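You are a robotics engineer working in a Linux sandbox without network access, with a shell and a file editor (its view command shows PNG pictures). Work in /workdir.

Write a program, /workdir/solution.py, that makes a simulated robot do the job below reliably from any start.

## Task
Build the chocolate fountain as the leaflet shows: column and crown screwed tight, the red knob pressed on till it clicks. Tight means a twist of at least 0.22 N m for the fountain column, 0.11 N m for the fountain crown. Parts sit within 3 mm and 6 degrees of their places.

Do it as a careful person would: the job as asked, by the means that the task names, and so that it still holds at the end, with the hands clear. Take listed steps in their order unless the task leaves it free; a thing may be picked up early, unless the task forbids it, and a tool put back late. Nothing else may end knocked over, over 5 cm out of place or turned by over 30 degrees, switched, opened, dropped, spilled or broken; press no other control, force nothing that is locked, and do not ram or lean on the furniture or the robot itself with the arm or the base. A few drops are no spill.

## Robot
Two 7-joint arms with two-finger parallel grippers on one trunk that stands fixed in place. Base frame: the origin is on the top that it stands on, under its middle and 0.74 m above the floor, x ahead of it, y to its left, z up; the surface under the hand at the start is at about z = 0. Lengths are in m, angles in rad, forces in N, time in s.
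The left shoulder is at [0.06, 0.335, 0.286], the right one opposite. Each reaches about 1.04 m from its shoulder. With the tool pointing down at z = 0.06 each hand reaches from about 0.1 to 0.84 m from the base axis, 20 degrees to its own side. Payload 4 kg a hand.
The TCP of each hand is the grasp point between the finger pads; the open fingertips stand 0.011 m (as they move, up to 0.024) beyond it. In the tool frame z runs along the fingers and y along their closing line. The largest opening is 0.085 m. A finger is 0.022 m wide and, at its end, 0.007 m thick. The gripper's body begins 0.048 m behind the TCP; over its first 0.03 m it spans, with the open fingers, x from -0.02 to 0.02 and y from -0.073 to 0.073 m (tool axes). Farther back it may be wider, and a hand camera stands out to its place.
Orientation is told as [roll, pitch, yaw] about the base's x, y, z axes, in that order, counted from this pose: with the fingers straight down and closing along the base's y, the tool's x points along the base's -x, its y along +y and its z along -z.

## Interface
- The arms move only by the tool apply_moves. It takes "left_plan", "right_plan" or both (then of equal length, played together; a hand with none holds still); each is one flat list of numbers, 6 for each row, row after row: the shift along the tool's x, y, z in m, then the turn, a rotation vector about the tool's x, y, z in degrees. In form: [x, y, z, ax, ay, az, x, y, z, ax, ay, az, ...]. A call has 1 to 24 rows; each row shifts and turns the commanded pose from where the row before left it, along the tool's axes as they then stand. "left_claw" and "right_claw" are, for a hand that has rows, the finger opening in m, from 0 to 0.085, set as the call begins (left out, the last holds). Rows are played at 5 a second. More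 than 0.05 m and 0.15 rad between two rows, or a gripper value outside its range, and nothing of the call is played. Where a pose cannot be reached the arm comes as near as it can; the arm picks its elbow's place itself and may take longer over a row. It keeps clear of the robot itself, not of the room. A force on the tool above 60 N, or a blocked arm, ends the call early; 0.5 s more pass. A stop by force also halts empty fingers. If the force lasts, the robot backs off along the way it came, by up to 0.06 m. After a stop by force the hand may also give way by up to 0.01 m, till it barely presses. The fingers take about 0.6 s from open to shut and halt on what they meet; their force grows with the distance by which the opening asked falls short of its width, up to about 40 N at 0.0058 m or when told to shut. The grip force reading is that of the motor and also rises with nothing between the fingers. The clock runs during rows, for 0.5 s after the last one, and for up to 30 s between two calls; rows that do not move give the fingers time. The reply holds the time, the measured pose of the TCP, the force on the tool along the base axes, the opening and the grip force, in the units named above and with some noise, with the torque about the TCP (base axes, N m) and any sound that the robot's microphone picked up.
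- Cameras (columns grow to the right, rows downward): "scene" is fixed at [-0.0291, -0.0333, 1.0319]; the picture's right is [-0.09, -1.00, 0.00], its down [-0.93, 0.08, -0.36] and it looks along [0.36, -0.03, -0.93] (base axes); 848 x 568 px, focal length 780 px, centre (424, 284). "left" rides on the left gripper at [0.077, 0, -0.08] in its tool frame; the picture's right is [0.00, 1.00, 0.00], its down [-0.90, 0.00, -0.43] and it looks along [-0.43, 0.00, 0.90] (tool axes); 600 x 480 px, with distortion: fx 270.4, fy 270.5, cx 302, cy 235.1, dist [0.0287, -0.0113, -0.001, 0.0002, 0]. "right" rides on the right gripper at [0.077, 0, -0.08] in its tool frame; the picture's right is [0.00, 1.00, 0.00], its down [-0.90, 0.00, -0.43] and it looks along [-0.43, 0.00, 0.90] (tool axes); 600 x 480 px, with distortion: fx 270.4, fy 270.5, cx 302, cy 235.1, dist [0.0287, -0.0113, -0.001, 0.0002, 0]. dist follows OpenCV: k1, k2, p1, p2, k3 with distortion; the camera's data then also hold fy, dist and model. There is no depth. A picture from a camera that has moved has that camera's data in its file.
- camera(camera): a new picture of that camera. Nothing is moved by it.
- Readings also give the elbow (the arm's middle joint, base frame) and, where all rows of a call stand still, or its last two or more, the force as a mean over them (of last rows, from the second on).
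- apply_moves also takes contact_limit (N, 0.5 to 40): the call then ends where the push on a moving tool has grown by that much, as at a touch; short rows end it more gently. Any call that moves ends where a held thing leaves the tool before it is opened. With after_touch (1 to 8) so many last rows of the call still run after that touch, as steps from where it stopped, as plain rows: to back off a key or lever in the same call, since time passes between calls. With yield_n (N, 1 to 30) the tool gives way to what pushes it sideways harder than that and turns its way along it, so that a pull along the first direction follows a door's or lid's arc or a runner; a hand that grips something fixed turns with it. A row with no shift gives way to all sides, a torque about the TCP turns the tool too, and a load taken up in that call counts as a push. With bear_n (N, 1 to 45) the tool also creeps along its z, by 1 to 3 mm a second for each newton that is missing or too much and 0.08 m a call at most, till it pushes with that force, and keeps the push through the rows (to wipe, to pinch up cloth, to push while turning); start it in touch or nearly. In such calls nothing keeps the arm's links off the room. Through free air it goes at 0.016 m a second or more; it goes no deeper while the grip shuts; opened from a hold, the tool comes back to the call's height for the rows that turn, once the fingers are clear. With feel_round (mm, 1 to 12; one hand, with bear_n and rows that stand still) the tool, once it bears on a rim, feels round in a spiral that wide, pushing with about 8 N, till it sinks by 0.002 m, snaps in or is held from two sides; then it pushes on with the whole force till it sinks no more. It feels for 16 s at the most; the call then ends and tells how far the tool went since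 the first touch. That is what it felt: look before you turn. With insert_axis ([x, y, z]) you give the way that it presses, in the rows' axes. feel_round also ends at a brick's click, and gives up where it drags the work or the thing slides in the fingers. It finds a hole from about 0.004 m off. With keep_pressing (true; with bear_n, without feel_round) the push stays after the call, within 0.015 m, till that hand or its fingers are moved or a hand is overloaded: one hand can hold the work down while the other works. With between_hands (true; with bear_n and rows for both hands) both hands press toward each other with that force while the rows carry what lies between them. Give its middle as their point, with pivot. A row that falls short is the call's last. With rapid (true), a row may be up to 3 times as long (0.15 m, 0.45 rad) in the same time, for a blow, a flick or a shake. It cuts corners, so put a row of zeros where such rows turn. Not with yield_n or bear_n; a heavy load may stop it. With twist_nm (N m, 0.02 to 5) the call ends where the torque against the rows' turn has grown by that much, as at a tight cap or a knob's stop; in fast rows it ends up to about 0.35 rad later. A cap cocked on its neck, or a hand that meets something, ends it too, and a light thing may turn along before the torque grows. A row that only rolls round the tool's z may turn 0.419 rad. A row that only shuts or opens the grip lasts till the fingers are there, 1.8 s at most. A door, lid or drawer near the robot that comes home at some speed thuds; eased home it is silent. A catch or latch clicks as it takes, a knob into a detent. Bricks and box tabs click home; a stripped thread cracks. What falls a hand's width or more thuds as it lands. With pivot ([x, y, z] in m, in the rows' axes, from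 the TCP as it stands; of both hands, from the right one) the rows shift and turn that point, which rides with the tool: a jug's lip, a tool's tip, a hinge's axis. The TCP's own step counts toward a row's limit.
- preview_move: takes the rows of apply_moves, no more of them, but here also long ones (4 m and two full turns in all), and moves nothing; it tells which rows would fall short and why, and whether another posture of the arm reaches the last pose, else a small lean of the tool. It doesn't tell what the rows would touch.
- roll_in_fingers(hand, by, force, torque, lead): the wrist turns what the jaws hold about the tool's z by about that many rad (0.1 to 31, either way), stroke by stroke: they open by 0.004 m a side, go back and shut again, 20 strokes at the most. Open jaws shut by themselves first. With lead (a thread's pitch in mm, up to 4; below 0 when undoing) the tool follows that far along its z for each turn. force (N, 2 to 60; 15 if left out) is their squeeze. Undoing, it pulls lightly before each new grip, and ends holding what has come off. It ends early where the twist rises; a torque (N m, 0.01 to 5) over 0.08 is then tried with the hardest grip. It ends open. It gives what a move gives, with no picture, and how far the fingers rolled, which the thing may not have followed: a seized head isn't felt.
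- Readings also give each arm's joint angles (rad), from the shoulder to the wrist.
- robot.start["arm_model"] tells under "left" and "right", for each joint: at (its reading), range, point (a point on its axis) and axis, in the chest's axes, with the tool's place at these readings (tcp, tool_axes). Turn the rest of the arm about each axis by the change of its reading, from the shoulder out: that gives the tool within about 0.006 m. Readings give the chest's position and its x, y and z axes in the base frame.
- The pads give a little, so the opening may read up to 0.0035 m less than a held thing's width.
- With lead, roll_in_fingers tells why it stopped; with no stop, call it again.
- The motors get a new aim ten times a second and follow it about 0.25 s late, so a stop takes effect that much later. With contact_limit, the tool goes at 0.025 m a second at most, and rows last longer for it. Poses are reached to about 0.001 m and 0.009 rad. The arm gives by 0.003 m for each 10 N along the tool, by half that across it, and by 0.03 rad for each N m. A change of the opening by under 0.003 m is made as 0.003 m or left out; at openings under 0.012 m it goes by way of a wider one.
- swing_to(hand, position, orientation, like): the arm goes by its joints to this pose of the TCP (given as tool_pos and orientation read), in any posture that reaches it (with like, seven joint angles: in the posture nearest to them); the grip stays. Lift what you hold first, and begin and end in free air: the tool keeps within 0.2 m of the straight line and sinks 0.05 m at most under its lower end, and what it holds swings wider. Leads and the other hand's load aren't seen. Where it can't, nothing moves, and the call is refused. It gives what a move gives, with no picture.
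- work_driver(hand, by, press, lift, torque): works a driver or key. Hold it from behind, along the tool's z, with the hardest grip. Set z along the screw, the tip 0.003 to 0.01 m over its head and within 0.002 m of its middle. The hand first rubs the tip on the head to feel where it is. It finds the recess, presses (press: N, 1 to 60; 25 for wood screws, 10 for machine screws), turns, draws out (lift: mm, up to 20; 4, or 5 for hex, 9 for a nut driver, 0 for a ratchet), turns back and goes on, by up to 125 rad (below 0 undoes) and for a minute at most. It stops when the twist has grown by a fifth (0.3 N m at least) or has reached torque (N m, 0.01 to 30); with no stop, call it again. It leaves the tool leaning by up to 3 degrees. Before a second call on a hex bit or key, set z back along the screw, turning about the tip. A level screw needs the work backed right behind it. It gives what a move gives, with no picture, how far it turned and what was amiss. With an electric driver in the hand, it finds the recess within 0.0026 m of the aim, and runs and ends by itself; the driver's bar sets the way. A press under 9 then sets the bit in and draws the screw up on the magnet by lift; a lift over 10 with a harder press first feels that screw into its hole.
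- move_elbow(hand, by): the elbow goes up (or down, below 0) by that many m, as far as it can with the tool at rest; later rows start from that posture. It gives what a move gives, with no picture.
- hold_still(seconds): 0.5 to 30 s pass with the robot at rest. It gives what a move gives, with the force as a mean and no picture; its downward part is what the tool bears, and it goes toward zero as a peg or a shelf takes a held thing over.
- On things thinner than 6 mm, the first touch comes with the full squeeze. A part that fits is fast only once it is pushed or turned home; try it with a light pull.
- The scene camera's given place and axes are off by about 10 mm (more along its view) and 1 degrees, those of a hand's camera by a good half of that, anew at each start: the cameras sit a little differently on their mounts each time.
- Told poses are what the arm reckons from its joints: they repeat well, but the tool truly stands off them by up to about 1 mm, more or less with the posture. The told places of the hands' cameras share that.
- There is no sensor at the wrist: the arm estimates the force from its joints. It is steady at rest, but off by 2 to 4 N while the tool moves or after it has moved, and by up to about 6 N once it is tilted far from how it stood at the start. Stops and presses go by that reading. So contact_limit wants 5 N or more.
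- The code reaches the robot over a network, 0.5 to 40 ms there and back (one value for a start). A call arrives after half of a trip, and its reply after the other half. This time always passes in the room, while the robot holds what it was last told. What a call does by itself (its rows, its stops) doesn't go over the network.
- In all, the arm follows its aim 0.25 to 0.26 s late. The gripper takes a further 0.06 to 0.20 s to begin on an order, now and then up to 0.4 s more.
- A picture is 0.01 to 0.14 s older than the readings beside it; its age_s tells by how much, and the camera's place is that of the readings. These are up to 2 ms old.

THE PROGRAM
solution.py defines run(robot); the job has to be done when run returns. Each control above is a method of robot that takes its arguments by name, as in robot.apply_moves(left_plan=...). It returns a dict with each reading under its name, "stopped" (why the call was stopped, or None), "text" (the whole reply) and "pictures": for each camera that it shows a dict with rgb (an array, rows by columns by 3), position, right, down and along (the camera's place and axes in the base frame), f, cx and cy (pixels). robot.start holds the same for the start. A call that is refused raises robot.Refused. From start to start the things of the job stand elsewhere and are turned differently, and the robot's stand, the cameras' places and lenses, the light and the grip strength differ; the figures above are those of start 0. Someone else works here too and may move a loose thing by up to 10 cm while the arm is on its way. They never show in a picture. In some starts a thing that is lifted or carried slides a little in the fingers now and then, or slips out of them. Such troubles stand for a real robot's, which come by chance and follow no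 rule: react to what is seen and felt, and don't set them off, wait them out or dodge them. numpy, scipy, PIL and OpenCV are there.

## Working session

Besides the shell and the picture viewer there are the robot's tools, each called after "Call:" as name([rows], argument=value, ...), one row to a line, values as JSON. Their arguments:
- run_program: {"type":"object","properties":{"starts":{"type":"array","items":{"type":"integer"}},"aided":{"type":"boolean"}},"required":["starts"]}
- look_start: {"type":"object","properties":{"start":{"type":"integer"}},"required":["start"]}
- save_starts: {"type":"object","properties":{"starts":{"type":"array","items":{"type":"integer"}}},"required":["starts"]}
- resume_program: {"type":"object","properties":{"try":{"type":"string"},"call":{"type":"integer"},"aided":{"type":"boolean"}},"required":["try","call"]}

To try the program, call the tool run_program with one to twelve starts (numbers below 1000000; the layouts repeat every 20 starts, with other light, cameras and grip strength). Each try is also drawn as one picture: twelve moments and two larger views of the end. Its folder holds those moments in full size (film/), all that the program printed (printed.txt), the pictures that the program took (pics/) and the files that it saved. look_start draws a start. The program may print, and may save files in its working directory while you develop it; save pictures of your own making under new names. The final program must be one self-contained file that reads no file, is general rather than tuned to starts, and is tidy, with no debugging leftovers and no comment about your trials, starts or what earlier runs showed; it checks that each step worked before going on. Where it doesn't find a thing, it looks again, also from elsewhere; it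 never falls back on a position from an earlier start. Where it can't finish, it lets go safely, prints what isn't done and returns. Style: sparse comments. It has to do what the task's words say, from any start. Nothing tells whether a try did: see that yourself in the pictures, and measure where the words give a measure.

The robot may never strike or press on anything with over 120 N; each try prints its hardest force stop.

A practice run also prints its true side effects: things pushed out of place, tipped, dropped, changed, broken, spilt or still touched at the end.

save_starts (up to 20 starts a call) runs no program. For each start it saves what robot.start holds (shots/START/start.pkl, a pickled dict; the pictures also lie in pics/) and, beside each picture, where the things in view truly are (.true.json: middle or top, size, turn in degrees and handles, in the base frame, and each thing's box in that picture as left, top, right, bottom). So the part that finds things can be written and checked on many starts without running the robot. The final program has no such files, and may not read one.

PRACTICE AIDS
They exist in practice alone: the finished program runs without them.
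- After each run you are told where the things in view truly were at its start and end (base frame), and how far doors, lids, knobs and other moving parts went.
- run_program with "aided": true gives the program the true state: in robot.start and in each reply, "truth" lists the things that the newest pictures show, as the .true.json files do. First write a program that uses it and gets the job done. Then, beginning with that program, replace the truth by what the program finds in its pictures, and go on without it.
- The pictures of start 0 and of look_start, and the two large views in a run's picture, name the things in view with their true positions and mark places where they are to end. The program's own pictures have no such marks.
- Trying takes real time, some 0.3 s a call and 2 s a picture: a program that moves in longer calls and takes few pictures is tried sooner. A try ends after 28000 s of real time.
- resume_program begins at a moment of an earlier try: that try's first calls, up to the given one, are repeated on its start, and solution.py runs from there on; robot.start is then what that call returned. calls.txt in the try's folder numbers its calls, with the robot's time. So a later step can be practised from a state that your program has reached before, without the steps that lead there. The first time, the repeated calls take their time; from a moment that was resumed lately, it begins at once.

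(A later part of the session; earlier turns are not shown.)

View /workdir/runs/017_start0/film.png

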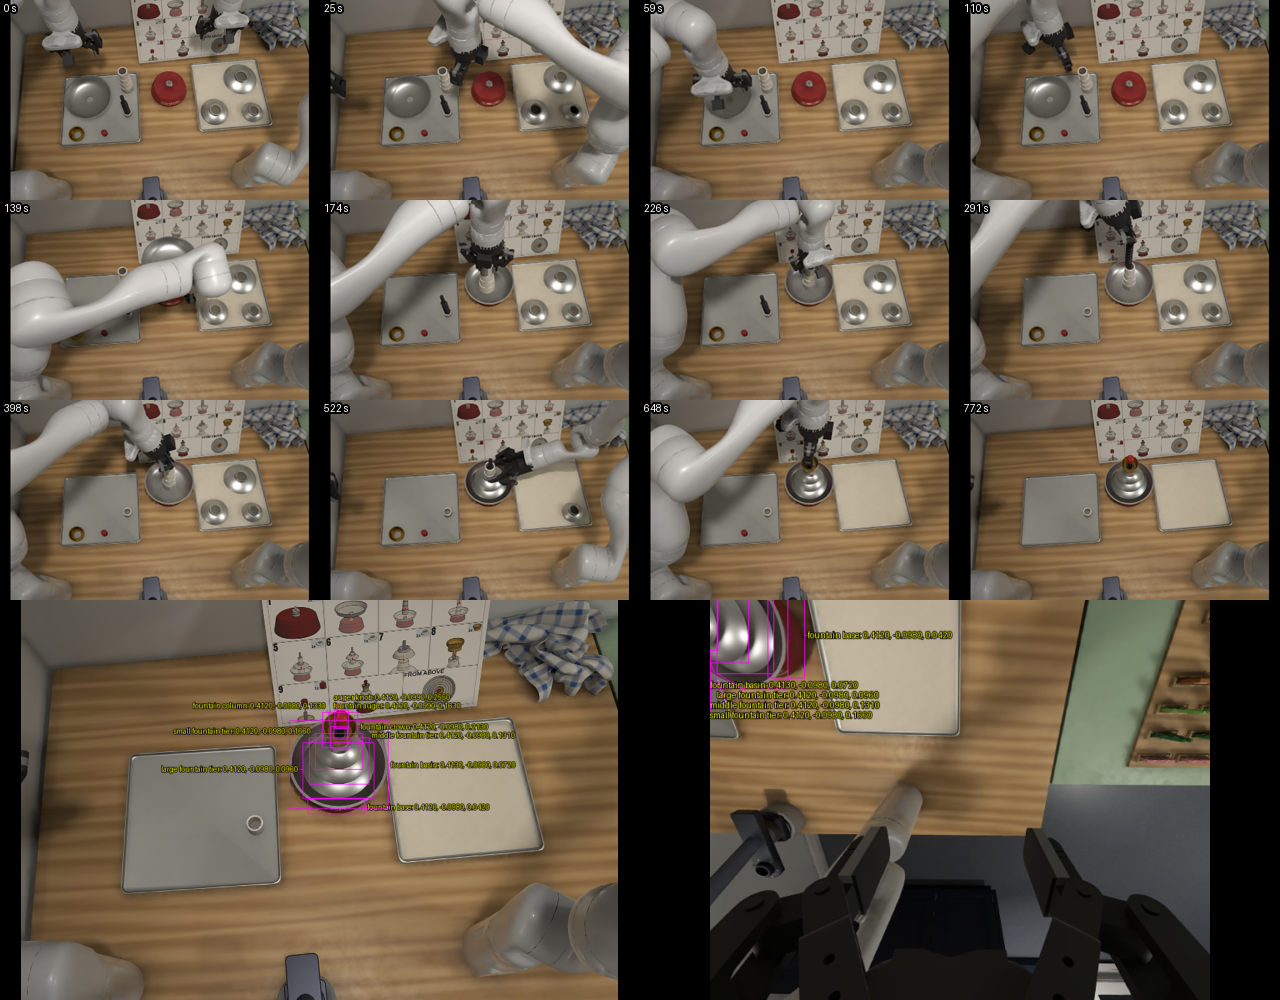

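```bash
cd /workdir && ls && cat build.sh && wc -l src/*.py dev.py && cat src/a_head.py src/b_shape.py
```

```text
ba0.py
build.sh
cal0.pkl
cal1.pkl
cal2.pkl
clean.py
dbg.py
dev.py
exp1.py
fing.py
geo.py
kin.py
lib0.py
lib1.py
lib2.py
lib3.py
lib4.py
mk.sh
ortho.py
pics
rect.py
runs
sheet.py
shots
solution.py
src
start0
t1.py
t10.py
t11.py
t2.py
t3.py
t4.py
t5.py
t6.py
t7.py
t8.py
t9.py
tp.py
truth.pkl
v
vis.py
vt.py
#!/bin/bash
# build.sh [dev] : joins src/ into solution.py
cd /workdir
python3 - "$@" <<'P'
import glob,sys
t='\n\n\n'.join(open(f).read().strip('\n') for f in sorted(glob.glob('src/*.py')))+'\n'
open('clean.py','w').write(t)
for extra in sys.argv[1:]: t+='\n\n'+open(extra+'.py').read()
open('solution.py','w').write(t)
P
   53 src/a_head.py
  120 src/b_shape.py
  225 src/c_vision.py
  156 src/d_arm.py
  142 src/e_cell.py
  112 src/f_sight.py
  263 src/g_job.py
   77 dev.py
 1148 total
"""Builds the chocolate fountain: finds the parts with the hand cameras, stacks, screws and presses them."""
from collections import namedtuple

import cv2
import numpy as np
from scipy.optimize import least_squares
from scipy.spatial.distance import cdist
from scipy.spatial.transform import Rotation as Rot

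UP = np.array([0.0, 0.0, 1.0])
DOWN = np.diag([-1.0, 1.0, -1.0])
CAMERA_AT = np.array([0.077, 0.0, -0.08])
TRAY = 0.004
FINEST_TURN = 0.009


def unit(v):
    return v / (np.linalg.norm(v, axis=-1, keepdims=True) + 1e-12)


def wrap(angle):
    return (angle + np.pi) % (2 * np.pi) - np.pi


def orient(yaw=0.0, pitch=0.0, roll=0.0):
    return Rot.from_euler('xyz', [roll, pitch, yaw], degrees=True).as_matrix() @ DOWN


def spin(degrees):
    return Rot.from_euler('z', degrees, degrees=True).as_matrix()


def tilted(axis):
    """The shortest turn that takes the vertical into this axis."""
    x, y, z = axis
    k = 1 / (1 + z)
    return np.array([[1 - k * x * x, -k * x * y, x], [-k * x * y, 1 - k * y * y, y], [-x, -y, z]])


def flat(v):
    return v * [1, 1, 0]


def circle(r, z, n):
    a = np.linspace(0, 2 * np.pi, n, endpoint=False)
    return np.c_[r * np.cos(a), r * np.sin(a), np.full(n, z)]


def finger_reach(opening):
    """How far the fingertips stand beyond the TCP."""
    return 0.05715 * np.sqrt(1 - (opening / 0.1143 - 0.099) ** 2) - 0.0327


class Shape:
    """A body of revolution: half sections, circular edges and straight flanks as (radius, height) in mm.

    Its pose is (foot, axis).
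    """
    CELL = 0.0005

    def __init__(self, sections, rings, flanks=(), colour='pale'):
        self.sections = [np.array(s) / 1000 for s in sections]
        self.rings = np.reshape(rings, (-1, 2)) / 1000
        self.flanks = np.reshape(flanks, (-1, 2, 2)) / 1000
        self.colour = colour
        self.radius, self.height = np.vstack(self.sections).max(0)
        solid = np.zeros((int(self.height / self.CELL) + 4, int(self.radius / self.CELL) + 4), np.uint8)
        for section in self.sections:
            cv2.fillPoly(solid, [np.rint(section / self.CELL + [0, 1]).astype(np.int32)], 1)
        self.solid = cv2.erode(solid, np.ones((3, 3), np.uint8)) > 0
        cells = np.argwhere(self.solid) * self.CELL
        z, r = cells[np.random.default_rng(0).choice(len(cells), 40)].T
        self.inside = circle(1, 0, 40) * r[:, None] + UP * z[:, None]

    @classmethod
    def stack(cls, levels):
        raised = [(shape, UP[1:] * z) for shape, z in levels]
        return cls([(s + up) * 1000 for shape, up in raised for s in shape.sections],
                   np.vstack([shape.rings + up for shape, up in raised]) * 1000,
                   np.vstack([shape.flanks + up for shape, up in raised]) * 1000, 'pale')

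    def hides(self, pose, points, eye):
        R = tilted(pose[1])
        points, eye = (points - pose[0]) @ R, (eye - pose[0]) @ R
        way = unit(eye - points)
        nearest = ((UP * self.height / 2 - points) * way).sum(1)
        span = np.hypot(self.radius, self.height / 2)
        near = np.linalg.norm(points + way * nearest[:, None] - UP * self.height / 2, axis=1) < span
        steps = np.maximum(nearest[near, None] + np.arange(-span, span, 0.0015), 0.001).astype(np.float32)
        x, y, z = (p[:, None] + w[:, None] * steps for p, w in zip(np.float32(points[near].T), np.float32(way[near].T)))
        rows, columns = self.solid.shape
        r = np.minimum(np.sqrt(x * x + y * y) / self.CELL + 0.5, columns - 1).astype(int)
        near[near] = self.solid[(z / self.CELL + 1.5).clip(0, rows - 1).astype(int), r].any(1)
        return near

    def outline(self, pose, eye, spacing):
        """Points and tangents, in the shape's own axes, of the lines that it may show to an eye."""
        eye = (eye - pose[0]) @ tilted(pose[1])
        points = [circle(r, z, int(np.clip(2 * np.pi * r / spacing, 12, 100))) for r, z in self.rings]
        tangents = [unit(np.cross(UP, ring)) for ring in points]
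        for (r0, z0), (r1, z1) in self.flanks:
            cos = (r0 + (r1 - r0) / (z1 - z0) * (eye[2] - z0)) / (np.hypot(eye[0], eye[1]) + 1e-9)
            if abs(cos) > 0.9:
                continue
            for a in np.arctan2(eye[1], eye[0]) + np.array([1, -1]) * np.arccos(cos):
                low, high = (np.array([r * np.cos(a), r * np.sin(a), z]) for r, z in ((r0, z0), (r1, z1)))
                n = int(np.clip(np.linalg.norm(np.cross(high - low, unit(eye - low))) / spacing, 2, 30))
                points.append(low + np.linspace(0.1, 0.9, n)[:, None] * (high - low))
                tangents.append(np.tile(unit(high - low), (n, 1)))
        return np.vstack(points), np.vstack(tangents)


def tier(skirt, outer, inner):
    waist = (skirt + outer) / 2 + 2
    return Shape([[(skirt, 0), (waist, 12), (outer, 20), (outer, 32), (inner, 32), (inner, 20), (waist - 3, 10),
                   (skirt - 3, 0)]],
                 [(outer, 32), (inner, 32), (skirt, 0), (outer, 20), (inner, 20)], [((outer, 20), (outer, 32))])


SHAPES = {
    'base': Shape([[(0, 0), (60, 0), (60, 7), (72, 7), (62.5, 51), (58.5, 55), (12.5, 55), (12.5, 70), (10, 73),
                    (3, 73), (3, 83), (0, 83)]],
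                  [(72.3, 6.5), (58.3, 54.5), (12.6, 70)], [((71.5, 9), (63, 50))], 'red'),
    'basin': Shape([[(13, 0), (62, 0), (82, 12), (92, 34), (86.8, 34), (77, 14), (60, 3), (13, 3)]],
                   [(92.1, 34), (86.8, 34), (13.2, 3)]),
    'column': Shape([[(13, 0), (24.5, 0), (24.5, 39), (22, 40), (22, 74.5), (19.5, 75.5), (19.5, 110), (17, 111),
                      (17, 149), (13, 149)]],
                    [(17, 149), (13.1, 149), (19.5, 110), (22, 74.5), (24.5, 39), (24.5, 0)],
                    [((24.5, 0), (24.5, 39)), ((22, 41), (22, 74)), ((19.5, 76), (19.5, 110)),
                     ((17, 112), (17, 146))]),
    'auger': Shape([[(0, 0), (11.3, 0), (11.3, 13), (9, 13), (9, 130), (6, 130), (6, 177), (4.5, 180), (0, 180)]],
                   [(4.5, 180), (11.3, 0)], [((6, 135), (6, 176)), ((11, 0), (11, 130))], 'dark'),
    'large tier': tier(66.8, 26.5, 22.4),
    'middle tier': tier(53.8, 24.1, 19.8),
    'small tier': tier(40.8, 21.6, 17.4),
    'crown': Shape([[(18, 0), (22, 0), (22, 12), (27.8, 20), (27.8, 29), (25.6, 29), (25.6, 21), (19, 13),
                     (12.8, 13), (12.8, 10), (18, 10)]],
                   [(27.8, 29), (25.6, 29), (22, 0), (12.8, 13), (27.8, 20)],
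                   [((27.8, 20), (27.8, 29)), ((22, 0), (22, 12))], 'gold'),
    'knob': Shape([[(0, 0), (10.8, 0), (10.8, 19.4), (7.2, 23), (0, 23)]],
                  [(10.8, 19.4), (7.2, 23), (10.6, 0)], [((10.8, 0), (10.8, 19))], 'red'),
}



# Width and opening of the grip, height of the fingertips on the part, leans of the hand, the height at which the
# part comes to rest on the fountain, and the heights on the way down at which it is lined up by sight.
Part = namedtuple('Part', 'width opening tips leans rest sights')
LEANS = (0, 20, -20, 35, -35)
PARTS = {
    'basin': Part(0.005, 0.026, 0.016, (21.3, -21.3), 0.055, (0.092,)),
    'column': Part(0.034, 0.06, 0.122, LEANS, 0.064, (0.092,)),
    'auger': Part(0.012, 0.04, 0.147, LEANS, 0.073, (0.215,)),
    'large tier': Part(0.053, 0.085, 0.0215, (65,), 0.080, (0.192, 0.118)),
    'middle tier': Part(0.048, 0.08, 0.0215, (65,), 0.115, (0.192, 0.153)),
    'small tier': Part(0.043, 0.075, 0.0215, (65,), 0.150, (0.192,)),
    'crown': Part(0.0556, 0.085, 0.014, LEANS, 0.204, (0.215,)),
    'knob': Part(0.0216, 0.05, 0.008, LEANS, 0.2445, (0.260,)),
}
TORQUES = {'column': 0.3, 'crown': 0.2}
THREAD_PITCH, THREAD_LENGTH = 0.003, 0.006


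def grasp(name, lean):
    """The tool's pose in the part's own axes, and how far it backs off to clear the part's top."""
    part, angle = PARTS[name], np.radians(lean)
    if name == 'basin':
        R = orient(roll=lean)
        tip = np.array([0.0, -0.0893 * np.sign(lean), SHAPES[name].height]) + 0.018 * R[:, 2]
    else:
        R = orient(pitch=lean)
        tip = UP * (part.tips + 0.011 * (np.cos(angle) + abs(np.sin(angle)))) + 0.011 * R[:, 2]
    return tip - finger_reach(part.width) * R[:, 2], R, (SHAPES[name].height + 0.016 - part.tips) / np.cos(angle)
```

```bash
cd /workdir && cat src/c_vision.py src/d_arm.py
```

```text
class View:
    """A hand camera's picture. The mount is the camera's shift and turn from where it is told to be."""

    def __init__(self, picture, tool, opening, mount):
        self.focus = np.array([picture['f'], picture.get('fy', picture['f'])])
        self.middle = np.array([picture['cx'], picture['cy']])
        lens = np.diag([*self.focus, 1.0])
        lens[:2, 2] = self.middle
        rgb = np.float32(picture['rgb'])
        self.size = np.array(rgb.shape[1::-1])
        maps = cv2.initUndistortRectifyMap(lens, np.array(picture.get('dist', np.zeros(5)), float), None, lens,
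                                           rgb.shape[1::-1], cv2.CV_32FC1)
        self.image = cv2.GaussianBlur(cv2.remap(rgb, *maps, cv2.INTER_CUBIC, borderMode=cv2.BORDER_REPLICATE),
                                      (0, 0), 0.7).clip(0, 255)
        self.frame = cv2.erode(cv2.remap(np.ones(rgb.shape[:2], np.uint8), *maps, cv2.INTER_NEAREST),
                               np.ones((9, 9), np.uint8), borderValue=0)
        axes = np.column_stack([picture['right'], picture['down'], picture['along']])
        self.told = np.array(picture['position'], float), Rot.from_matrix(axes).as_matrix()
        self.tool, self.opening = tool, opening
        self.find_edges()
        self.find_colours()
        self.remount(mount)

    def find_edges(self):
        gx, gy = (cv2.Sobel(self.image, cv2.CV_32F, *d, scale=1 / 8) for d in ((1, 0), (0, 1)))
        doubled = (gx * gx - gy * gy).mean(2) + 2j * (gx * gy).mean(2)
        slope, angle = np.sqrt(np.abs(doubled)), np.angle(doubled) / 2
        self.grain = max(0.8, float(np.median(slope)))
        y, x = np.indices(slope.shape, np.float32)
        sides = [cv2.remap(slope, x + s * np.cos(angle), y + s * np.sin(angle), cv2.INTER_LINEAR) for s in (1, -1)]
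        ridge = (slope >= np.maximum(*sides)) * self.trust(slope)
        thin = np.dstack([ridge * np.cos(2 * angle), ridge * np.sin(2 * angle)]).astype(np.float32)
        self.fields = []
        for blur in (2.2, 1.0):
            field = cv2.GaussianBlur(thin, (0, 0), blur) * np.float32(2.5 * blur)
            self.fields.append(field / np.maximum(1, np.linalg.norm(field, axis=2, keepdims=True)))

    def find_colours(self):
        r, g, b = np.moveaxis(self.image, 2, 0)
        total = r + g + b + 10
        red = ((r - 2 * g + b) / total - 0.06) / 0.12
        self.colours = {'red': red.clip(0, 1),
                        'gold': np.minimum((0.2 - b / total) / 0.06, 1 - red).clip(0, 1),
                        'pale': np.minimum((b / total - 0.22) / 0.05, 1 - red).clip(0, 1),
                        'dark': ((100 - self.image.max(2)) / 40).clip(0, 1)}

    def trust(self, slope):
        return slope ** 2 / (slope ** 2 + (3 * self.grain) ** 2)

    def placed(self, mount):
        return self.told[0] + self.told[1] @ mount[:3], self.told[1] @ Rot.from_rotvec(mount[3:]).as_matrix()

    def remount(self, mount):
        self.eye, self.axes = self.placed(mount)
        w, tip = self.opening / 2, finger_reach(self.opening)
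        gripper = [[(0.022, y, -0.046) for y in (-0.04, 0.04)] + [(0.04, y, -0.075) for y in (-0.04, 0.04)]]
        for s in (1, -1):
            gripper.append([(0.012, s * (w + y), tip + z)
                            for y, z in ((-0.001, 0.001), (0.009, 0.001), (0.018, -0.04), (-0.001, -0.04))])
            gripper.append([(0.021, s * y, z) for y, z in ((w + 0.003, tip - 0.034), (w + 0.025, tip - 0.032),
                                                           (0.08, -0.06), (0.006, -0.07))])
        self.free = self.frame.copy()
        for block in gripper:
            corners = np.vstack([block, np.array(block) * [-1, 1, 1]]) @ self.tool[1].T + self.tool[0]
            cv2.fillConvexPoly(self.free, cv2.convexHull(np.rint(self.project(corners)).astype(np.int32)), 0)

    def project(self, points, mount=None):
        eye, axes = (self.eye, self.axes) if mount is None else self.placed(mount)
        q = (points - eye) @ axes
        return q[..., :2] / np.maximum(q[..., 2:], 0.01) * self.focus + self.middle

    def read(self, plane, pixels, how=cv2.INTER_LINEAR):
        flat = np.float32(pixels).reshape(len(pixels), -1, 2)
        return cv2.remap(plane, flat, None, how).reshape(*pixels.shape[:-1], *plane.shape[2:])

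    def shows(self, points):
        return self.read(self.free, self.project(points), cv2.INTER_NEAREST) > 0

    def lines(self, shape, pose, others=(), step=2.5):
        """The visible outline: points in the shape's axes and their normals in the picture."""
        distance = np.linalg.norm(self.eye - pose[0] - pose[1] * shape.height / 2)
        points, tangents = shape.outline(pose, self.eye, step * distance / self.focus[0])
        R = tilted(pose[1])
        world = pose[0] + points @ R.T
        seen = self.shows(world)
        for other, at in [(shape, pose), *others]:
            seen[seen] = ~other.hides(at, world[seen], self.eye)
        along = unit(self.project(world[seen] + 1e-4 * tangents[seen] @ R.T) - self.project(world[seen]))
        return points[seen], along[:, ::-1] * [-1, 1]

    def match(self, points, normals, level):
        """For each placing of an outline, the summed agreement of the picture's edges with it."""
        x, y = normals.T
        return (self.read(self.fields[level], self.project(points)) * np.c_[x * x - y * y, 2 * x * y]).sum((1, 2))

    def tint(self, shape, points):
        seen = self.shows(points)
        return (self.read(self.colours[shape.colour], self.project(points)) * seen).sum(-1) / (seen.sum(-1) + 1)

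    def edges(self, points, normals, reach):
        """The edge nearest to each point along its normal, and how far it can be trusted."""
        pixels, steps = self.project(points), np.arange(-reach - 1, reach + 1.01, 0.5)
        beside = np.array([-1.0, 0.0, 1.0])[:, None] * (normals[:, None, ::-1] * [1, -1])
        grid = (pixels[:, None] + beside)[:, None] + (steps[:, None] * normals[:, None])[:, :, None]
        colours = self.read(self.image, grid, cv2.INTER_CUBIC).mean(2)
        slope = np.linalg.norm(colours[:, 2:] - colours[:, :-2], axis=2) / np.sqrt(3)
        before, at, after = slope[:, :-2], slope[:, 1:-1], slope[:, 2:]
        merit = ((at >= before) & (at > after)) * self.trust(at) / (1 + (steps[2:-2] / reach) ** 2)
        best = np.arange(len(pixels)), merit.argmax(1)
        a, b, c = before[best], at[best], after[best]
        shift = steps[2:-2][best[1]] + 0.5 * np.clip((a - c) / (2 * (a - 2 * b + c) - 1e-9), -0.5, 0.5)
        return pixels + normals * shift[:, None], self.trust(b) * (merit[best] > 0)


def carried(pose, points):
    return pose[0] + points @ tilted(pose[1]).T


def fit(views, shape, pose, spread, others=(), pivot=0.0):
    """The best pose near the given one, and the share of the visible outline that the pictures bear out.

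    Spread is the doubt sideways, in height and in tilt; tilts are about the height pivot.
    """
    scale = np.array(spread)[[0, 0, 1, 2, 2]]
    frame = tilted(pose[1])
    rng = np.random.default_rng(0)

    def moved(x):
        axis = unit(frame @ np.r_[x[3:] * scale[3:], 1.0])
        return pose[0] + x[:3] * scale[:3] + pivot * (pose[1] - axis), axis

    def outlines(at, step):
        found = [(view, *view.lines(shape, at, others, step)) for view in views]
        return [line for line in found if len(line[1]) >= 8]

    def agreement(xs, level):
        total = 0
        for view, points, normals in rough:
            x, y, z = (points - UP * pivot).T
            ways = np.stack([np.tile(e, (len(x), 1)) for e in np.eye(3)]
                            + [np.c_[z, 0 * z, -x] @ frame.T, np.c_[0 * z, z, -y] @ frame.T])
            total = total + view.match(carried(pose, points) + np.tensordot(xs * scale, ways, 1), normals, level)
        return total / sum(len(line[1]) for line in rough) - 0.004 * (xs ** 2).sum(1)

    def polish(x):
        lines = outlines(moved(x), 2.5)
        if not lines:
            return moved(x), 0.0
        for reach in (2.5, 1.5):
            marks = [view.edges(carried(moved(x), points), normals, reach) for view, points, normals in lines]
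            weight = np.concatenate([w for _, w in marks])

            def misfit(x):
                return np.concatenate([((view.project(carried(moved(x), points)) - found) * normals).sum(1)
                                       for (view, points, normals), (found, _) in zip(lines, marks)])
            x = least_squares(lambda x: np.r_[misfit(x) * weight, x], x, loss='soft_l1', f_scale=0.3, max_nfev=15).x
        return moved(x), float(np.mean(weight * np.exp(-(misfit(x) / 0.8) ** 2)))

    rough = outlines(pose, 5.0)
    if not rough:
        return pose, 0.0
    xs = rng.normal(size=(3000, 5)) * rng.uniform(0.3, 1.6, (3000, 1))
    for level, keep, step in ((0, 60, 0.3), (0, 60, 0.15), (1, 30, 0.07)):
        xs = xs[np.argsort(-agreement(xs, level))[:keep]]
        xs = np.vstack([xs, np.repeat(xs, 25, 0) + rng.normal(size=(25 * keep, 5)) * step])
    return max(map(polish, (np.zeros(5), xs[agreement(xs, 1).argmax()])), key=lambda found: found[1])


def scan(views, shape, middle, half, z, taken=()):
    """The likeliest places, within a rectangle, for a shape standing upright at height z."""
    tile = 0.06
    steps = np.arange(-tile / 2, tile / 2, 0.003)
    offsets = np.stack(np.meshgrid(steps, steps, 0.0), -1).reshape(-1, 3)
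    counts = np.ceil(np.array(half) / tile - 0.5).astype(int)
    found = []
    for cell in np.ndindex(*(2 * counts + 1)):
        foot = np.r_[middle[:2] + (cell - counts) * tile, z]
        near = sorted((view for view in views if view.shows(foot + shape.inside).mean() > 0.6),
                      key=lambda view: np.linalg.norm(view.eye - foot))[:3]
        tints = [view.tint(shape, foot + offsets[:, None] + shape.inside) for view in near]
        if not near or np.mean(tints, 0).max() < 0.4:
            continue
        lines = [(view, *view.lines(shape, (foot, UP), step=4.0)) for view in near]
        edges = sum(view.match(foot + offsets[:, None] + points, normals, 0) / (len(points) + 10)
                    for view, points, normals in lines if len(points))
        score = np.mean(tints, 0) * edges / (len(near) + 0.3)
        for other, at in taken:
            score[np.linalg.norm((foot + offsets - at[0])[:, :2], axis=1) < 0.8 * max(other.radius, shape.radius)] = 0
        found.append((score.max(), foot + offsets[score.argmax()]))
    return [foot for _, foot in sorted(found, key=lambda entry: -entry[0])[:4]]


def detect(views, shape, middle, half, z, taken=(), doubt=0.001):
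    best = None, 0.0
    for foot in scan(views, shape, middle, half, z, taken):
        near = [view for view in views if view.shows(foot + shape.inside).mean() > 0.6]
        if near:
            pose, score = fit(near, shape, (foot, UP), (0.002 + doubt, doubt, 0.002), taken)
            score *= min(1, 1.3 * np.mean([view.tint(shape, carried(pose, shape.inside)) for view in near]))
            best = max(best, (pose, score), key=lambda found: found[1])
    return best


def solve_mount(sightings, mount):
    """The mount that makes several views of upright parts agree. A sighting is (view, name, pose, other parts)."""
    names = sorted({name for _, name, _, _ in sightings})
    marks = []
    for view, name, pose, others in sightings:
        points, normals = view.lines(SHAPES[name], pose, others)
        marks.append((view, name, points, normals, *view.edges(carried(pose, points), normals, 1.5)))

    def misfit(x):
        feet = dict(zip(names, x[6:].reshape(-1, 3)))
        edges = [((view.project(feet[name] + points, x[:6]) - found) * normals).sum(1) * weight
                 for view, name, points, normals, found, weight in marks]
        return np.concatenate(edges + [x[:3] / 0.01, x[3:6] / 0.01, (x[8::3] - levels) / 0.00002])

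    levels = np.array([0.0 if name == 'base' else TRAY for name in names])
    feet = [np.median([pose[0] for _, other, pose, _ in sightings if other == name], 0) for name in names]
    x = np.r_[mount, np.c_[np.array(feet)[:, :2], levels].ravel()]
    for scale in (3.0, 0.4):
        x = least_squares(misfit, x, loss='soft_l1', f_scale=scale, x_scale=0.001, max_nfev=40).x
    return x[:6], float(np.median(np.abs(misfit(x))))


class Trouble(Exception):
    pass


class Chain:
    """The joints of one arm."""

    def __init__(self, start, side):
        model = start['arm_model'][side]
        chest, axes = np.array(start['chest position']), np.array(start['chest axes'])
        self.at, self.limits = np.array(model['at']), np.array(model['range'])
        self.points, self.axes = model['point'] @ axes + chest, unit(model['axis'] @ axes)
        self.tool = model['tcp'] @ axes + chest, Rot.from_matrix((model['tool_axes'] @ axes).T).as_matrix()
        joints, tcp, R = self.forward(np.vstack([np.zeros(7), np.eye(7)]))
        self.stretched = R[0]
        self.signs = np.sign(Rot.from_matrix(R[1:] @ R[0].T).as_rotvec().sum(1))
        self.shoulder = np.r_[joints[0, 0, :2], joints[0, 1, 2]]
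        self.upper, self.fore, self.hand = np.diff([*joints[0, 1::2, 2], tcp[0, 2]])

    def forward(self, q):
        R, shift, joints = np.tile(np.eye(3), (len(q), 1, 1)), 0, []
        for point, axis, angle in zip(self.points, self.axes, (q - self.at).T):
            joints.append(R @ point + shift)
            R = R @ Rot.from_rotvec(angle[:, None] * axis).as_matrix()
            shift = joints[-1] - R @ point
        return np.stack(joints, 1), R @ self.tool[0] + shift, R @ self.tool[1]

    def postures(self, points, R, flip):
        """Joint angles with the elbow at its highest; flip chooses between the wrist's two ways."""
        x, y, z = (points - self.hand * R[:, 2] - self.shoulder).T
        cos = (x * x + y * y + z * z - self.upper ** 2 - self.fore ** 2) / (2 * self.upper * self.fore)
        bend, bearing = np.arccos(cos.clip(-1, 1)), np.arctan2(y, x)
        lean = np.arctan2(np.hypot(x, y), z) - np.angle(self.upper + self.fore * np.exp(1j * bend))
        M = Rot.from_euler('ZY', np.c_[bearing, lean + bend]).inv().as_matrix() @ R @ self.stretched.T
        wrist = (np.arctan2(flip * M[:, 1, 2], flip * M[:, 0, 2]), flip * np.arccos(M[:, 2, 2].clip(-1, 1)),
                 np.arctan2(flip * M[:, 2, 1], -flip * M[:, 2, 0]))
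        return np.column_stack([bearing, lean, 0 * lean, bend, *wrist]) * self.signs

    def ease(self, q):
        """How far a run of postures keeps from joint limits, singular postures and jumps."""
        limits = np.minimum(q - self.limits[:, 0], self.limits[:, 1] - q) * [1, 1, 1, 2.5, 1, 1, 1]
        return min(limits.min(), q[:, 3].min() - 0.3, np.abs(q[:, 5]).min() - 0.2, 1 - np.abs(np.diff(q, axis=0)).max())

    def body(self, q, opening, load=()):
        """Balls that cover the arm, the hand and the points of its load, for each posture."""
        joints, tcp, R = self.forward(q)
        w, tip = opening / 2, finger_reach(opening)
        hand = np.array([(0, 0, z, 0.047) for z in (-0.31, -0.25, -0.2, -0.15, -0.11)] + [(0.05, 0, -0.13, 0.035)]
                        + [ball for s in (1, -1) for ball in (
                            (0.072, s * 0.03, -0.105, 0.03), (0, s * (0.032 + w / 2), -0.06, 0.022),
                            (0, s * (w + 0.012), tip - 0.04, 0.018), (0, s * (w + 0.003), tip - 0.01, 0.013))]
                        + [(*point, 0.003) for point in load])
        links = np.concatenate([np.linspace(joints[:, i], joints[:, i + 2], 5, axis=1)[:, 1:] for i in (1, 3)], 1)
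        return (np.concatenate([links, tcp[:, None] + hand[:, :3] @ R.transpose(0, 2, 1)], 1),
                np.r_[np.full(8, 0.052), hand[:, 3]])


class Arm:
    """One arm's moves and readings. What it holds is (name, foot, axis) in the tool's axes."""

    def __init__(self, robot, side, readings):
        self.robot, self.side, self.readings = robot, side, readings
        self.chain = Chain(robot.start, side)
        self.mount = np.zeros(6)
        self.held = None
        self.parked = False

    def read(self, what):
        return np.array(self.readings[f'{self.side}_{what}'], float)

    @property
    def pose(self):
        return self.read('tool_pos'), Rot.from_euler('xyz', self.read('orientation')).as_matrix() @ DOWN

    @property
    def joints(self):
        return self.read('joint angles')

    @property
    def opening(self):
        return float(self.read('grip_width').clip(0, 0.085))

    @property
    def held_pose(self):
        p, R = self.pose
        return p + R @ self.held[1], R @ self.held[2]

    @property
    def load(self):
        if not self.held:
            return np.zeros((0, 3))
        shape = SHAPES[self.held[0]]
        return carried(self.held[1:], np.vstack([circle(shape.radius, z, 10) for z in (0, shape.height)]))

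    def hold(self, name, pose):
        p, R = self.pose
        self.held = name, (pose[0] - p) @ R, pose[1] @ R

    def call(self, control, **arguments):
        try:
            reply = getattr(self.robot, control)(**arguments)
        except self.robot.Refused as refusal:
            raise Trouble(f'a move was refused: {refusal}') from None
        self.readings.update(reply)
        if self.held and ('left the tool' in (reply['stopped'] or '') or self.opening < PARTS[self.held[0]].width / 2):
            name, self.held = self.held[0], None
            raise Trouble(f'the {name} slipped from the fingers')
        return reply

    def play(self, rows, claw=None, **options):
        if claw is not None:
            options[f'{self.side}_claw'] = claw
        return self.call('apply_moves', **{f'{self.side}_plan': np.ravel(rows).tolist()}, **options)

    def line(self, p, R=None, step=0.035, **options):
        here, axes = self.pose
        turn = np.zeros(3) if R is None else Rot.from_matrix(axes.T @ R).as_rotvec()
        turn *= np.linalg.norm(turn) > FINEST_TURN
        n = int(np.clip(np.ceil(max(np.linalg.norm(p - here) / step, np.linalg.norm(turn) / 0.12)), 1, 24))
        shifts = Rot.from_rotvec(-np.arange(n)[:, None] / n * turn).apply((p - here) @ axes / n)
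        return self.play(np.c_[shifts, np.tile(np.degrees(turn) / n, (n, 1))], **options)['stopped']

    def go(self, p, R=None, **options):
        stopped = self.line(p, R, **options)
        if stopped or np.linalg.norm(self.pose[0] - p) > 0.02:
            raise Trouble(f'the {self.side} hand did not get through: {stopped or "out of reach"}')

    def settle(self, target, R, point=np.zeros(3)):
        """Brings a point that rides with the tool to the target, as finely as the arm can be placed."""
        for _ in range(4):
            here, axes = self.pose
            shift = np.round(target - here - axes @ point, 3)
            if Rot.from_matrix(axes.T @ R).magnitude() > FINEST_TURN:
                self.go(target - R @ point, R)
            elif shift.any():
                self.go(here + shift)
            else:
                break

    def grip(self, opening):
        self.play(np.zeros((4, 6)), opening)

    def swing(self, goal):
        start = self.joints
        pieces = int(np.ceil((np.abs(goal - start) / [1, 1, 1, 1, 1, 1, 2.6]).max() + 1e-6))
        stages = np.linspace(start, goal, pieces + 1)[1:]
        for q, p, R in zip(stages, *self.chain.forward(stages)[1:]):
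            reply = self.call('swing_to', hand=self.side, position=p.tolist(), like=q.tolist(),
                              orientation=Rot.from_matrix(R @ DOWN).as_euler('xyz').tolist())
            if reply['stopped']:
                raise Trouble(f'the {self.side} arm did not get through: {reply["stopped"]}')

    def look(self):
        self.call('hold_still', seconds=0.5)
        picture = self.robot.camera(camera=self.side)['pictures'][self.side]
        return View(picture, self.pose, self.opening, self.mount)
```

```bash
cd /workdir && cat src/e_cell.py src/f_sight.py
```

```text
# A way is a run of straight moves at one orientation. It begins above everything that stands on the table.
Way = namedtuple('Way', 'R points bias')
Plan = namedtuple('Plan', 'cost R points posture')


class Cell:
    """Where things stand, and how the arms get about among them. The base's place stands for all built on it."""

    def __init__(self, robot):
        readings = dict(robot.start)
        self.arms = [Arm(robot, side, readings) for side in ('right', 'left')]
        self.places = {}
        self.built = {'base': 0.0}
        self.fixtures = [(np.zeros(3), 0.08, 0.4)]
        self.far, self.left = 0.44, 0.41
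        self.rests = {}
        for arm, y in zip(self.arms, (-0.48, 0.31)):
            self.rests[arm] = arm.chain.postures(np.array([[0.25, y, 0.45]]), orient(180), 1)[0]

    def shape(self, name):
        if name == 'base' and len(self.built) > 1:
            return Shape.stack([(SHAPES[part], z) for part, z in self.built.items()])
        return SHAPES[name]

    def level(self, name):
        return self.places['base'][0] + UP * self.built[name], UP

    def standing(self, spare=None):
        things = [(SHAPES[name], pose) for name, pose in self.places.items() if name not in (spare, 'base')]
        if spare != 'base' and 'base' in self.places:
            things += [(SHAPES[name], self.level(name)) for name in self.built if name != spare]
        return things

    def others(self, name):
        """Everything that may hide the named thing."""
        return self.standing(name) + [(SHAPES[arm.held[0]], arm.held_pose)
                                      for arm in self.arms if arm.held and arm.held[0] != name]

    @property
    def ceiling(self):
        return 0.02 + max([0.19] + [foot[2] + shape.height for shape, (foot, _) in self.standing()])

    def partner(self, arm):
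        return self.arms[arm is self.arms[0]]

    def obstacles(self, arm, spare=None, parked=True):
        other = self.partner(arm)
        balls, radii = other.chain.body((self.rests[other] if parked else other.joints)[None], 0.085)
        return self.fixtures + [(foot, shape.radius, foot[2] + shape.height)
                                for shape, (foot, _) in self.standing(spare)], balls[0], radii

    def room(self, balls, radii, obstacles):
        """The least clearance of each posture. Hands keep over the parts' own area, the less so the higher they are."""
        posts, other_balls, other_radii = obstacles
        x, y, z = np.moveaxis(balls, 2, 0)
        room = np.minimum(self.far + np.minimum(0.025 + 0.7 * z, 0.21) - x, self.left - y)
        for foot, radius, top in posts:
            room = np.minimum(room, np.hypot((np.hypot(x - foot[0], y - foot[1]) - radius).clip(0), (z - top).clip(0)))
        apart = cdist(balls.reshape(-1, 3), other_balls) - other_radii - 0.02
        return (np.minimum(room, apart.min(1).reshape(room.shape)) - radii).min(1)

    def plan(self, arm, ways, opening, spare=None):
        """The easiest and clearest of these ways for an arm, or None."""
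        obstacles = self.obstacles(arm, spare)
        plans = []
        for R, points, bias in ways:
            dense = np.vstack([np.linspace(a, b, 2 + int(np.linalg.norm(b - a) / 0.04))
                               for a, b in zip(points, points[1:] + points[-1:])])
            for flip in (1, -1):
                q = arm.chain.postures(dense, R, flip)
                ease = arm.chain.ease(q)
                room = self.room(*arm.chain.body(q, opening), obstacles).min() if ease > 0.08 else 0
                if room > 0.003:
                    cost = bias + 0.15 / ease + 0.03 / room + 0.15 * np.abs(q[0] - arm.joints)[4:] @ [1, 1, 0.3]
                    plans.append(Plan(cost, R, points, q[0]))
        return min(plans, key=lambda plan: plan.cost, default=None)

    def route(self, arm, goal):
        """A posture to pass through, so that the swing to the goal keeps clear and above everything."""
        start, obstacles = arm.joints, self.obstacles(arm, parked=False)
        scatter = np.random.default_rng(0).normal(size=(300, 7)) * [0.4, 0.3, 0.3, 0.4, 0.4, 0.5, 0.8]
        vias = ((start + goal) / 2 + scatter * np.linspace(0, 1.5, 300)[:, None])
        for vias in (vias[:1], vias.clip(arm.chain.limits[:, 0] + 0.1, arm.chain.limits[:, 1] - 0.1)):
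            paths = np.concatenate([np.linspace(start, vias, 12, axis=1), np.linspace(vias, goal, 12, axis=1)], 1)
            balls, radii = arm.chain.body(paths.reshape(-1, 7), arm.opening, arm.load)
            room = np.minimum(self.room(balls, radii, obstacles), (balls[..., 2] - radii).min(1) + 0.03 - self.ceiling)
            room = room.reshape(len(vias), -1)
            if room.min() >= min(0.02, room[0, 0], room[0, -1]) - 0.002:
                return None
        length = np.linalg.norm(vias - start, axis=1) + np.linalg.norm(goal - vias, axis=1)
        best = np.argmin(length + 100 * (0.025 - room).clip(0).sum(1))
        if room[best].min() < min(0.005, room[0, 0], room[0, -1]) - 0.01:
            raise Trouble(f'the {arm.side} arm has no clear way')
        return vias[best]

    def headroom(self, arm, R):
        """The TCP's height at which the hand and its load pass over everything."""
        return self.ceiling - (np.vstack([arm.load, UP * 0.025]) @ R[2]).min().clip(max=-0.025)

    def rise(self, arm):
        p, R = arm.pose
        if p[2] < self.headroom(arm, R) - 0.01:
            arm.go(flat(p) + UP * self.headroom(arm, R), R)

    def swing(self, arm, goal):
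        self.rise(arm)
        if np.abs(goal - arm.joints).max() > 0.02:
            via = self.route(arm, goal)
            if via is not None:
                arm.swing(via)
            arm.swing(goal)

    def park(self, arm):
        if not arm.parked:
            self.swing(arm, self.rests[arm])
            arm.parked = True

    def travel(self, arm, plan):
        if plan is None:
            raise Trouble(f'the {arm.side} arm cannot get there')
        self.park(self.partner(arm))
        arm.parked = False
        self.swing(arm, plan.posture)

    def overlook(self, arm, spot, yaw, height=0.0):
        """A picture from above, with the spot in the clear part of it."""
        ways = []
        for turn, lean in np.ndindex(5, 3):
            R = orient(yaw + 15 * (turn - 2), 15 * (1 - lean))
            z = max(height, self.headroom(arm, R))
            ways.append(Way(R, [aimed(spot, R, R @ [-0.25, 0, 1], z)], 0.3 * abs(turn - 2) + abs(lean - 1)))
        plan = self.plan(arm, ways, arm.opening)
        if plan:
            self.travel(arm, plan)
            return arm.look()
        return None


def aimed(spot, R, ray, z):
    """The TCP's place at height z from which the camera sees a spot along a ray."""
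    eye = R @ CAMERA_AT
    return spot - ray * (spot[2] - z - eye[2]) / ray[2] - eye
AREA_MIDDLE, AREA_HALF = np.array([0.33, -0.05, 0.0]), (0.24, 0.56)
SEEN = 0.42


class Sight:
    """Keeps the cell's places up to date from the hand cameras."""

    def __init__(self, cell):
        self.cell = cell

    def survey(self):
        """Finds all parts, and from them how each camera really sits on its hand."""
        cell = self.cell
        views = {arm: self.circle_base(arm) for arm in cell.arms}
        for name in ['base', *PARTS]:
            pose, score = detect(sum(views.values(), []), SHAPES[name], AREA_MIDDLE, AREA_HALF, floor(name),
                                 cell.others(name))
            if score > SEEN:
                cell.places[name] = pose
        for arm in cell.arms:
            sightings = []
            for view in views[arm]:
                for name, place in cell.places.items():
                    if view.shows(carried(place, SHAPES[name].inside)).mean() > 0.8:
                        pose, score = fit([view], SHAPES[name], place, (0.002, 0.001, 0.002), cell.others(name))
                        if score > SEEN:
                            sightings.append((view, name, pose, cell.others(name)))
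            if len(sightings) > 6:
                arm.mount = solve_mount(sightings, arm.mount)[0]
        for name in ['base', *PARTS]:
            if name not in cell.places:
                self.search(name)
        edges = np.max([foot + SHAPES[name].radius for name, (foot, _) in cell.places.items()], 0)
        cell.far, cell.left = max(cell.far, edges[0]), max(cell.left, edges[1] + 0.16)
        cell.fixtures.append((cell.places['auger'][0], 0.02, 0.036))

    def circle_base(self, arm):
        """Pictures of the base from all round, which give a first measure of the camera's mount."""
        cell, side = self.cell, np.sign(arm.chain.shoulder[1])
        for _ in range(3):
            spot, views, sightings = AREA_MIDDLE, [], []
            for yaw, aside, height in ((0, 0.2, 0.3), (60, 0, 0.24), (120, 0, 0.34), (180, 0.2, 0.3), (270, 0, 0.26)):
                view = cell.overlook(arm, spot + [0, side * aside, 0], side * yaw, height)
                if view:
                    views.append(view)
                    pose, score = detect([view], SHAPES['base'], AREA_MIDDLE, AREA_HALF, 0.0, doubt=0.007)
                    if score > SEEN:
                        sightings.append((view, 'base', pose, ()))
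            if len(sightings) >= 3:
                mount, misfit = solve_mount(sightings, arm.mount)
                if misfit < 0.6 and np.abs(mount).max() < 0.04:
                    arm.mount = mount
                    for view in views:
                        view.remount(mount)
                    return views
        raise Trouble('the base was not found')

    def locate(self, view, name):
        """Measures a standing thing anew, also if it was moved a little way; tells whether it was seen."""
        cell = self.cell
        shape, others, place = cell.shape(name), cell.others(name), cell.places[name]
        tilt = 0.02 if name == 'auger' or place[1][2] < 0.999 else 0.004
        pose, score = fit([view], shape, place, (0.003, 0.001, tilt), others)
        if score < SEEN + 0.1:
            found = detect([view], shape, place[0], (0.13, 0.13), floor(name), others, 0.002)
            pose, score = max((pose, score), found, key=lambda entry: entry[1])
        if score > SEEN:
            cell.places[name] = pose
        return score > SEEN

    def search(self, name):
        """Looks for a thing where it last stood, then all over the table."""
        cell = self.cell
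        shape = cell.shape(name)
        spots = [flat(cell.places[name][0])] if name in cell.places else []
        spots += [AREA_MIDDLE + [0, y, 0] for y in (0.0, 0.28, -0.3)]
        carrier = [arm for arm in cell.arms if arm.held]
        for yaw in (90, 180, 270):
            for spot in spots:
                arm = (carrier or [cell.arms[int(spot[1] > 0)]])[0]
                view = cell.overlook(arm, spot, yaw * np.sign(arm.chain.shoulder[1]), 0.3)
                if view:
                    pose, score = detect([view], shape, spot, (0.3, 0.3), floor(name), cell.others(name), 0.002)
                    if score > SEEN:
                        cell.places[name] = pose
                        return
        raise Trouble(f'the {name} was not found')

    def in_hand(self, arm, view):
        """Measures how the held part lies in the fingers."""
        name = arm.held[0]
        pivot = float(-arm.held[1] @ arm.held[2])
        for spread in ((0.002, 0.002, 0.02), (0.006, 0.006, 0.1)):
            pose, score = fit([view], SHAPES[name], arm.held_pose, spread, self.cell.others(name), pivot)
            if score > SEEN:
                arm.hold(name, pose)
                return True
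        return False

    def seat(self, view, name):
        """The point of the fountain's axis, at the table's height, that the named part has to be lined up with."""
        cell = self.cell
        if name in ('basin', 'column'):
            return flat(cell.places['base'][0])
        mate = 'auger' if name == 'knob' else 'column'
        spread = (0.0015, 0.0007, 0.015 if mate == 'auger' else 0.002)
        pose, score = fit([view], SHAPES[mate], cell.level(mate), spread, cell.others(mate), 0.1)
        return flat(carried(pose, UP * SHAPES[mate].height) if score > SEEN else cell.places['base'][0])


def floor(name):
    return {'base': 0.0, 'auger': 0.007}.get(name, TRAY)
```

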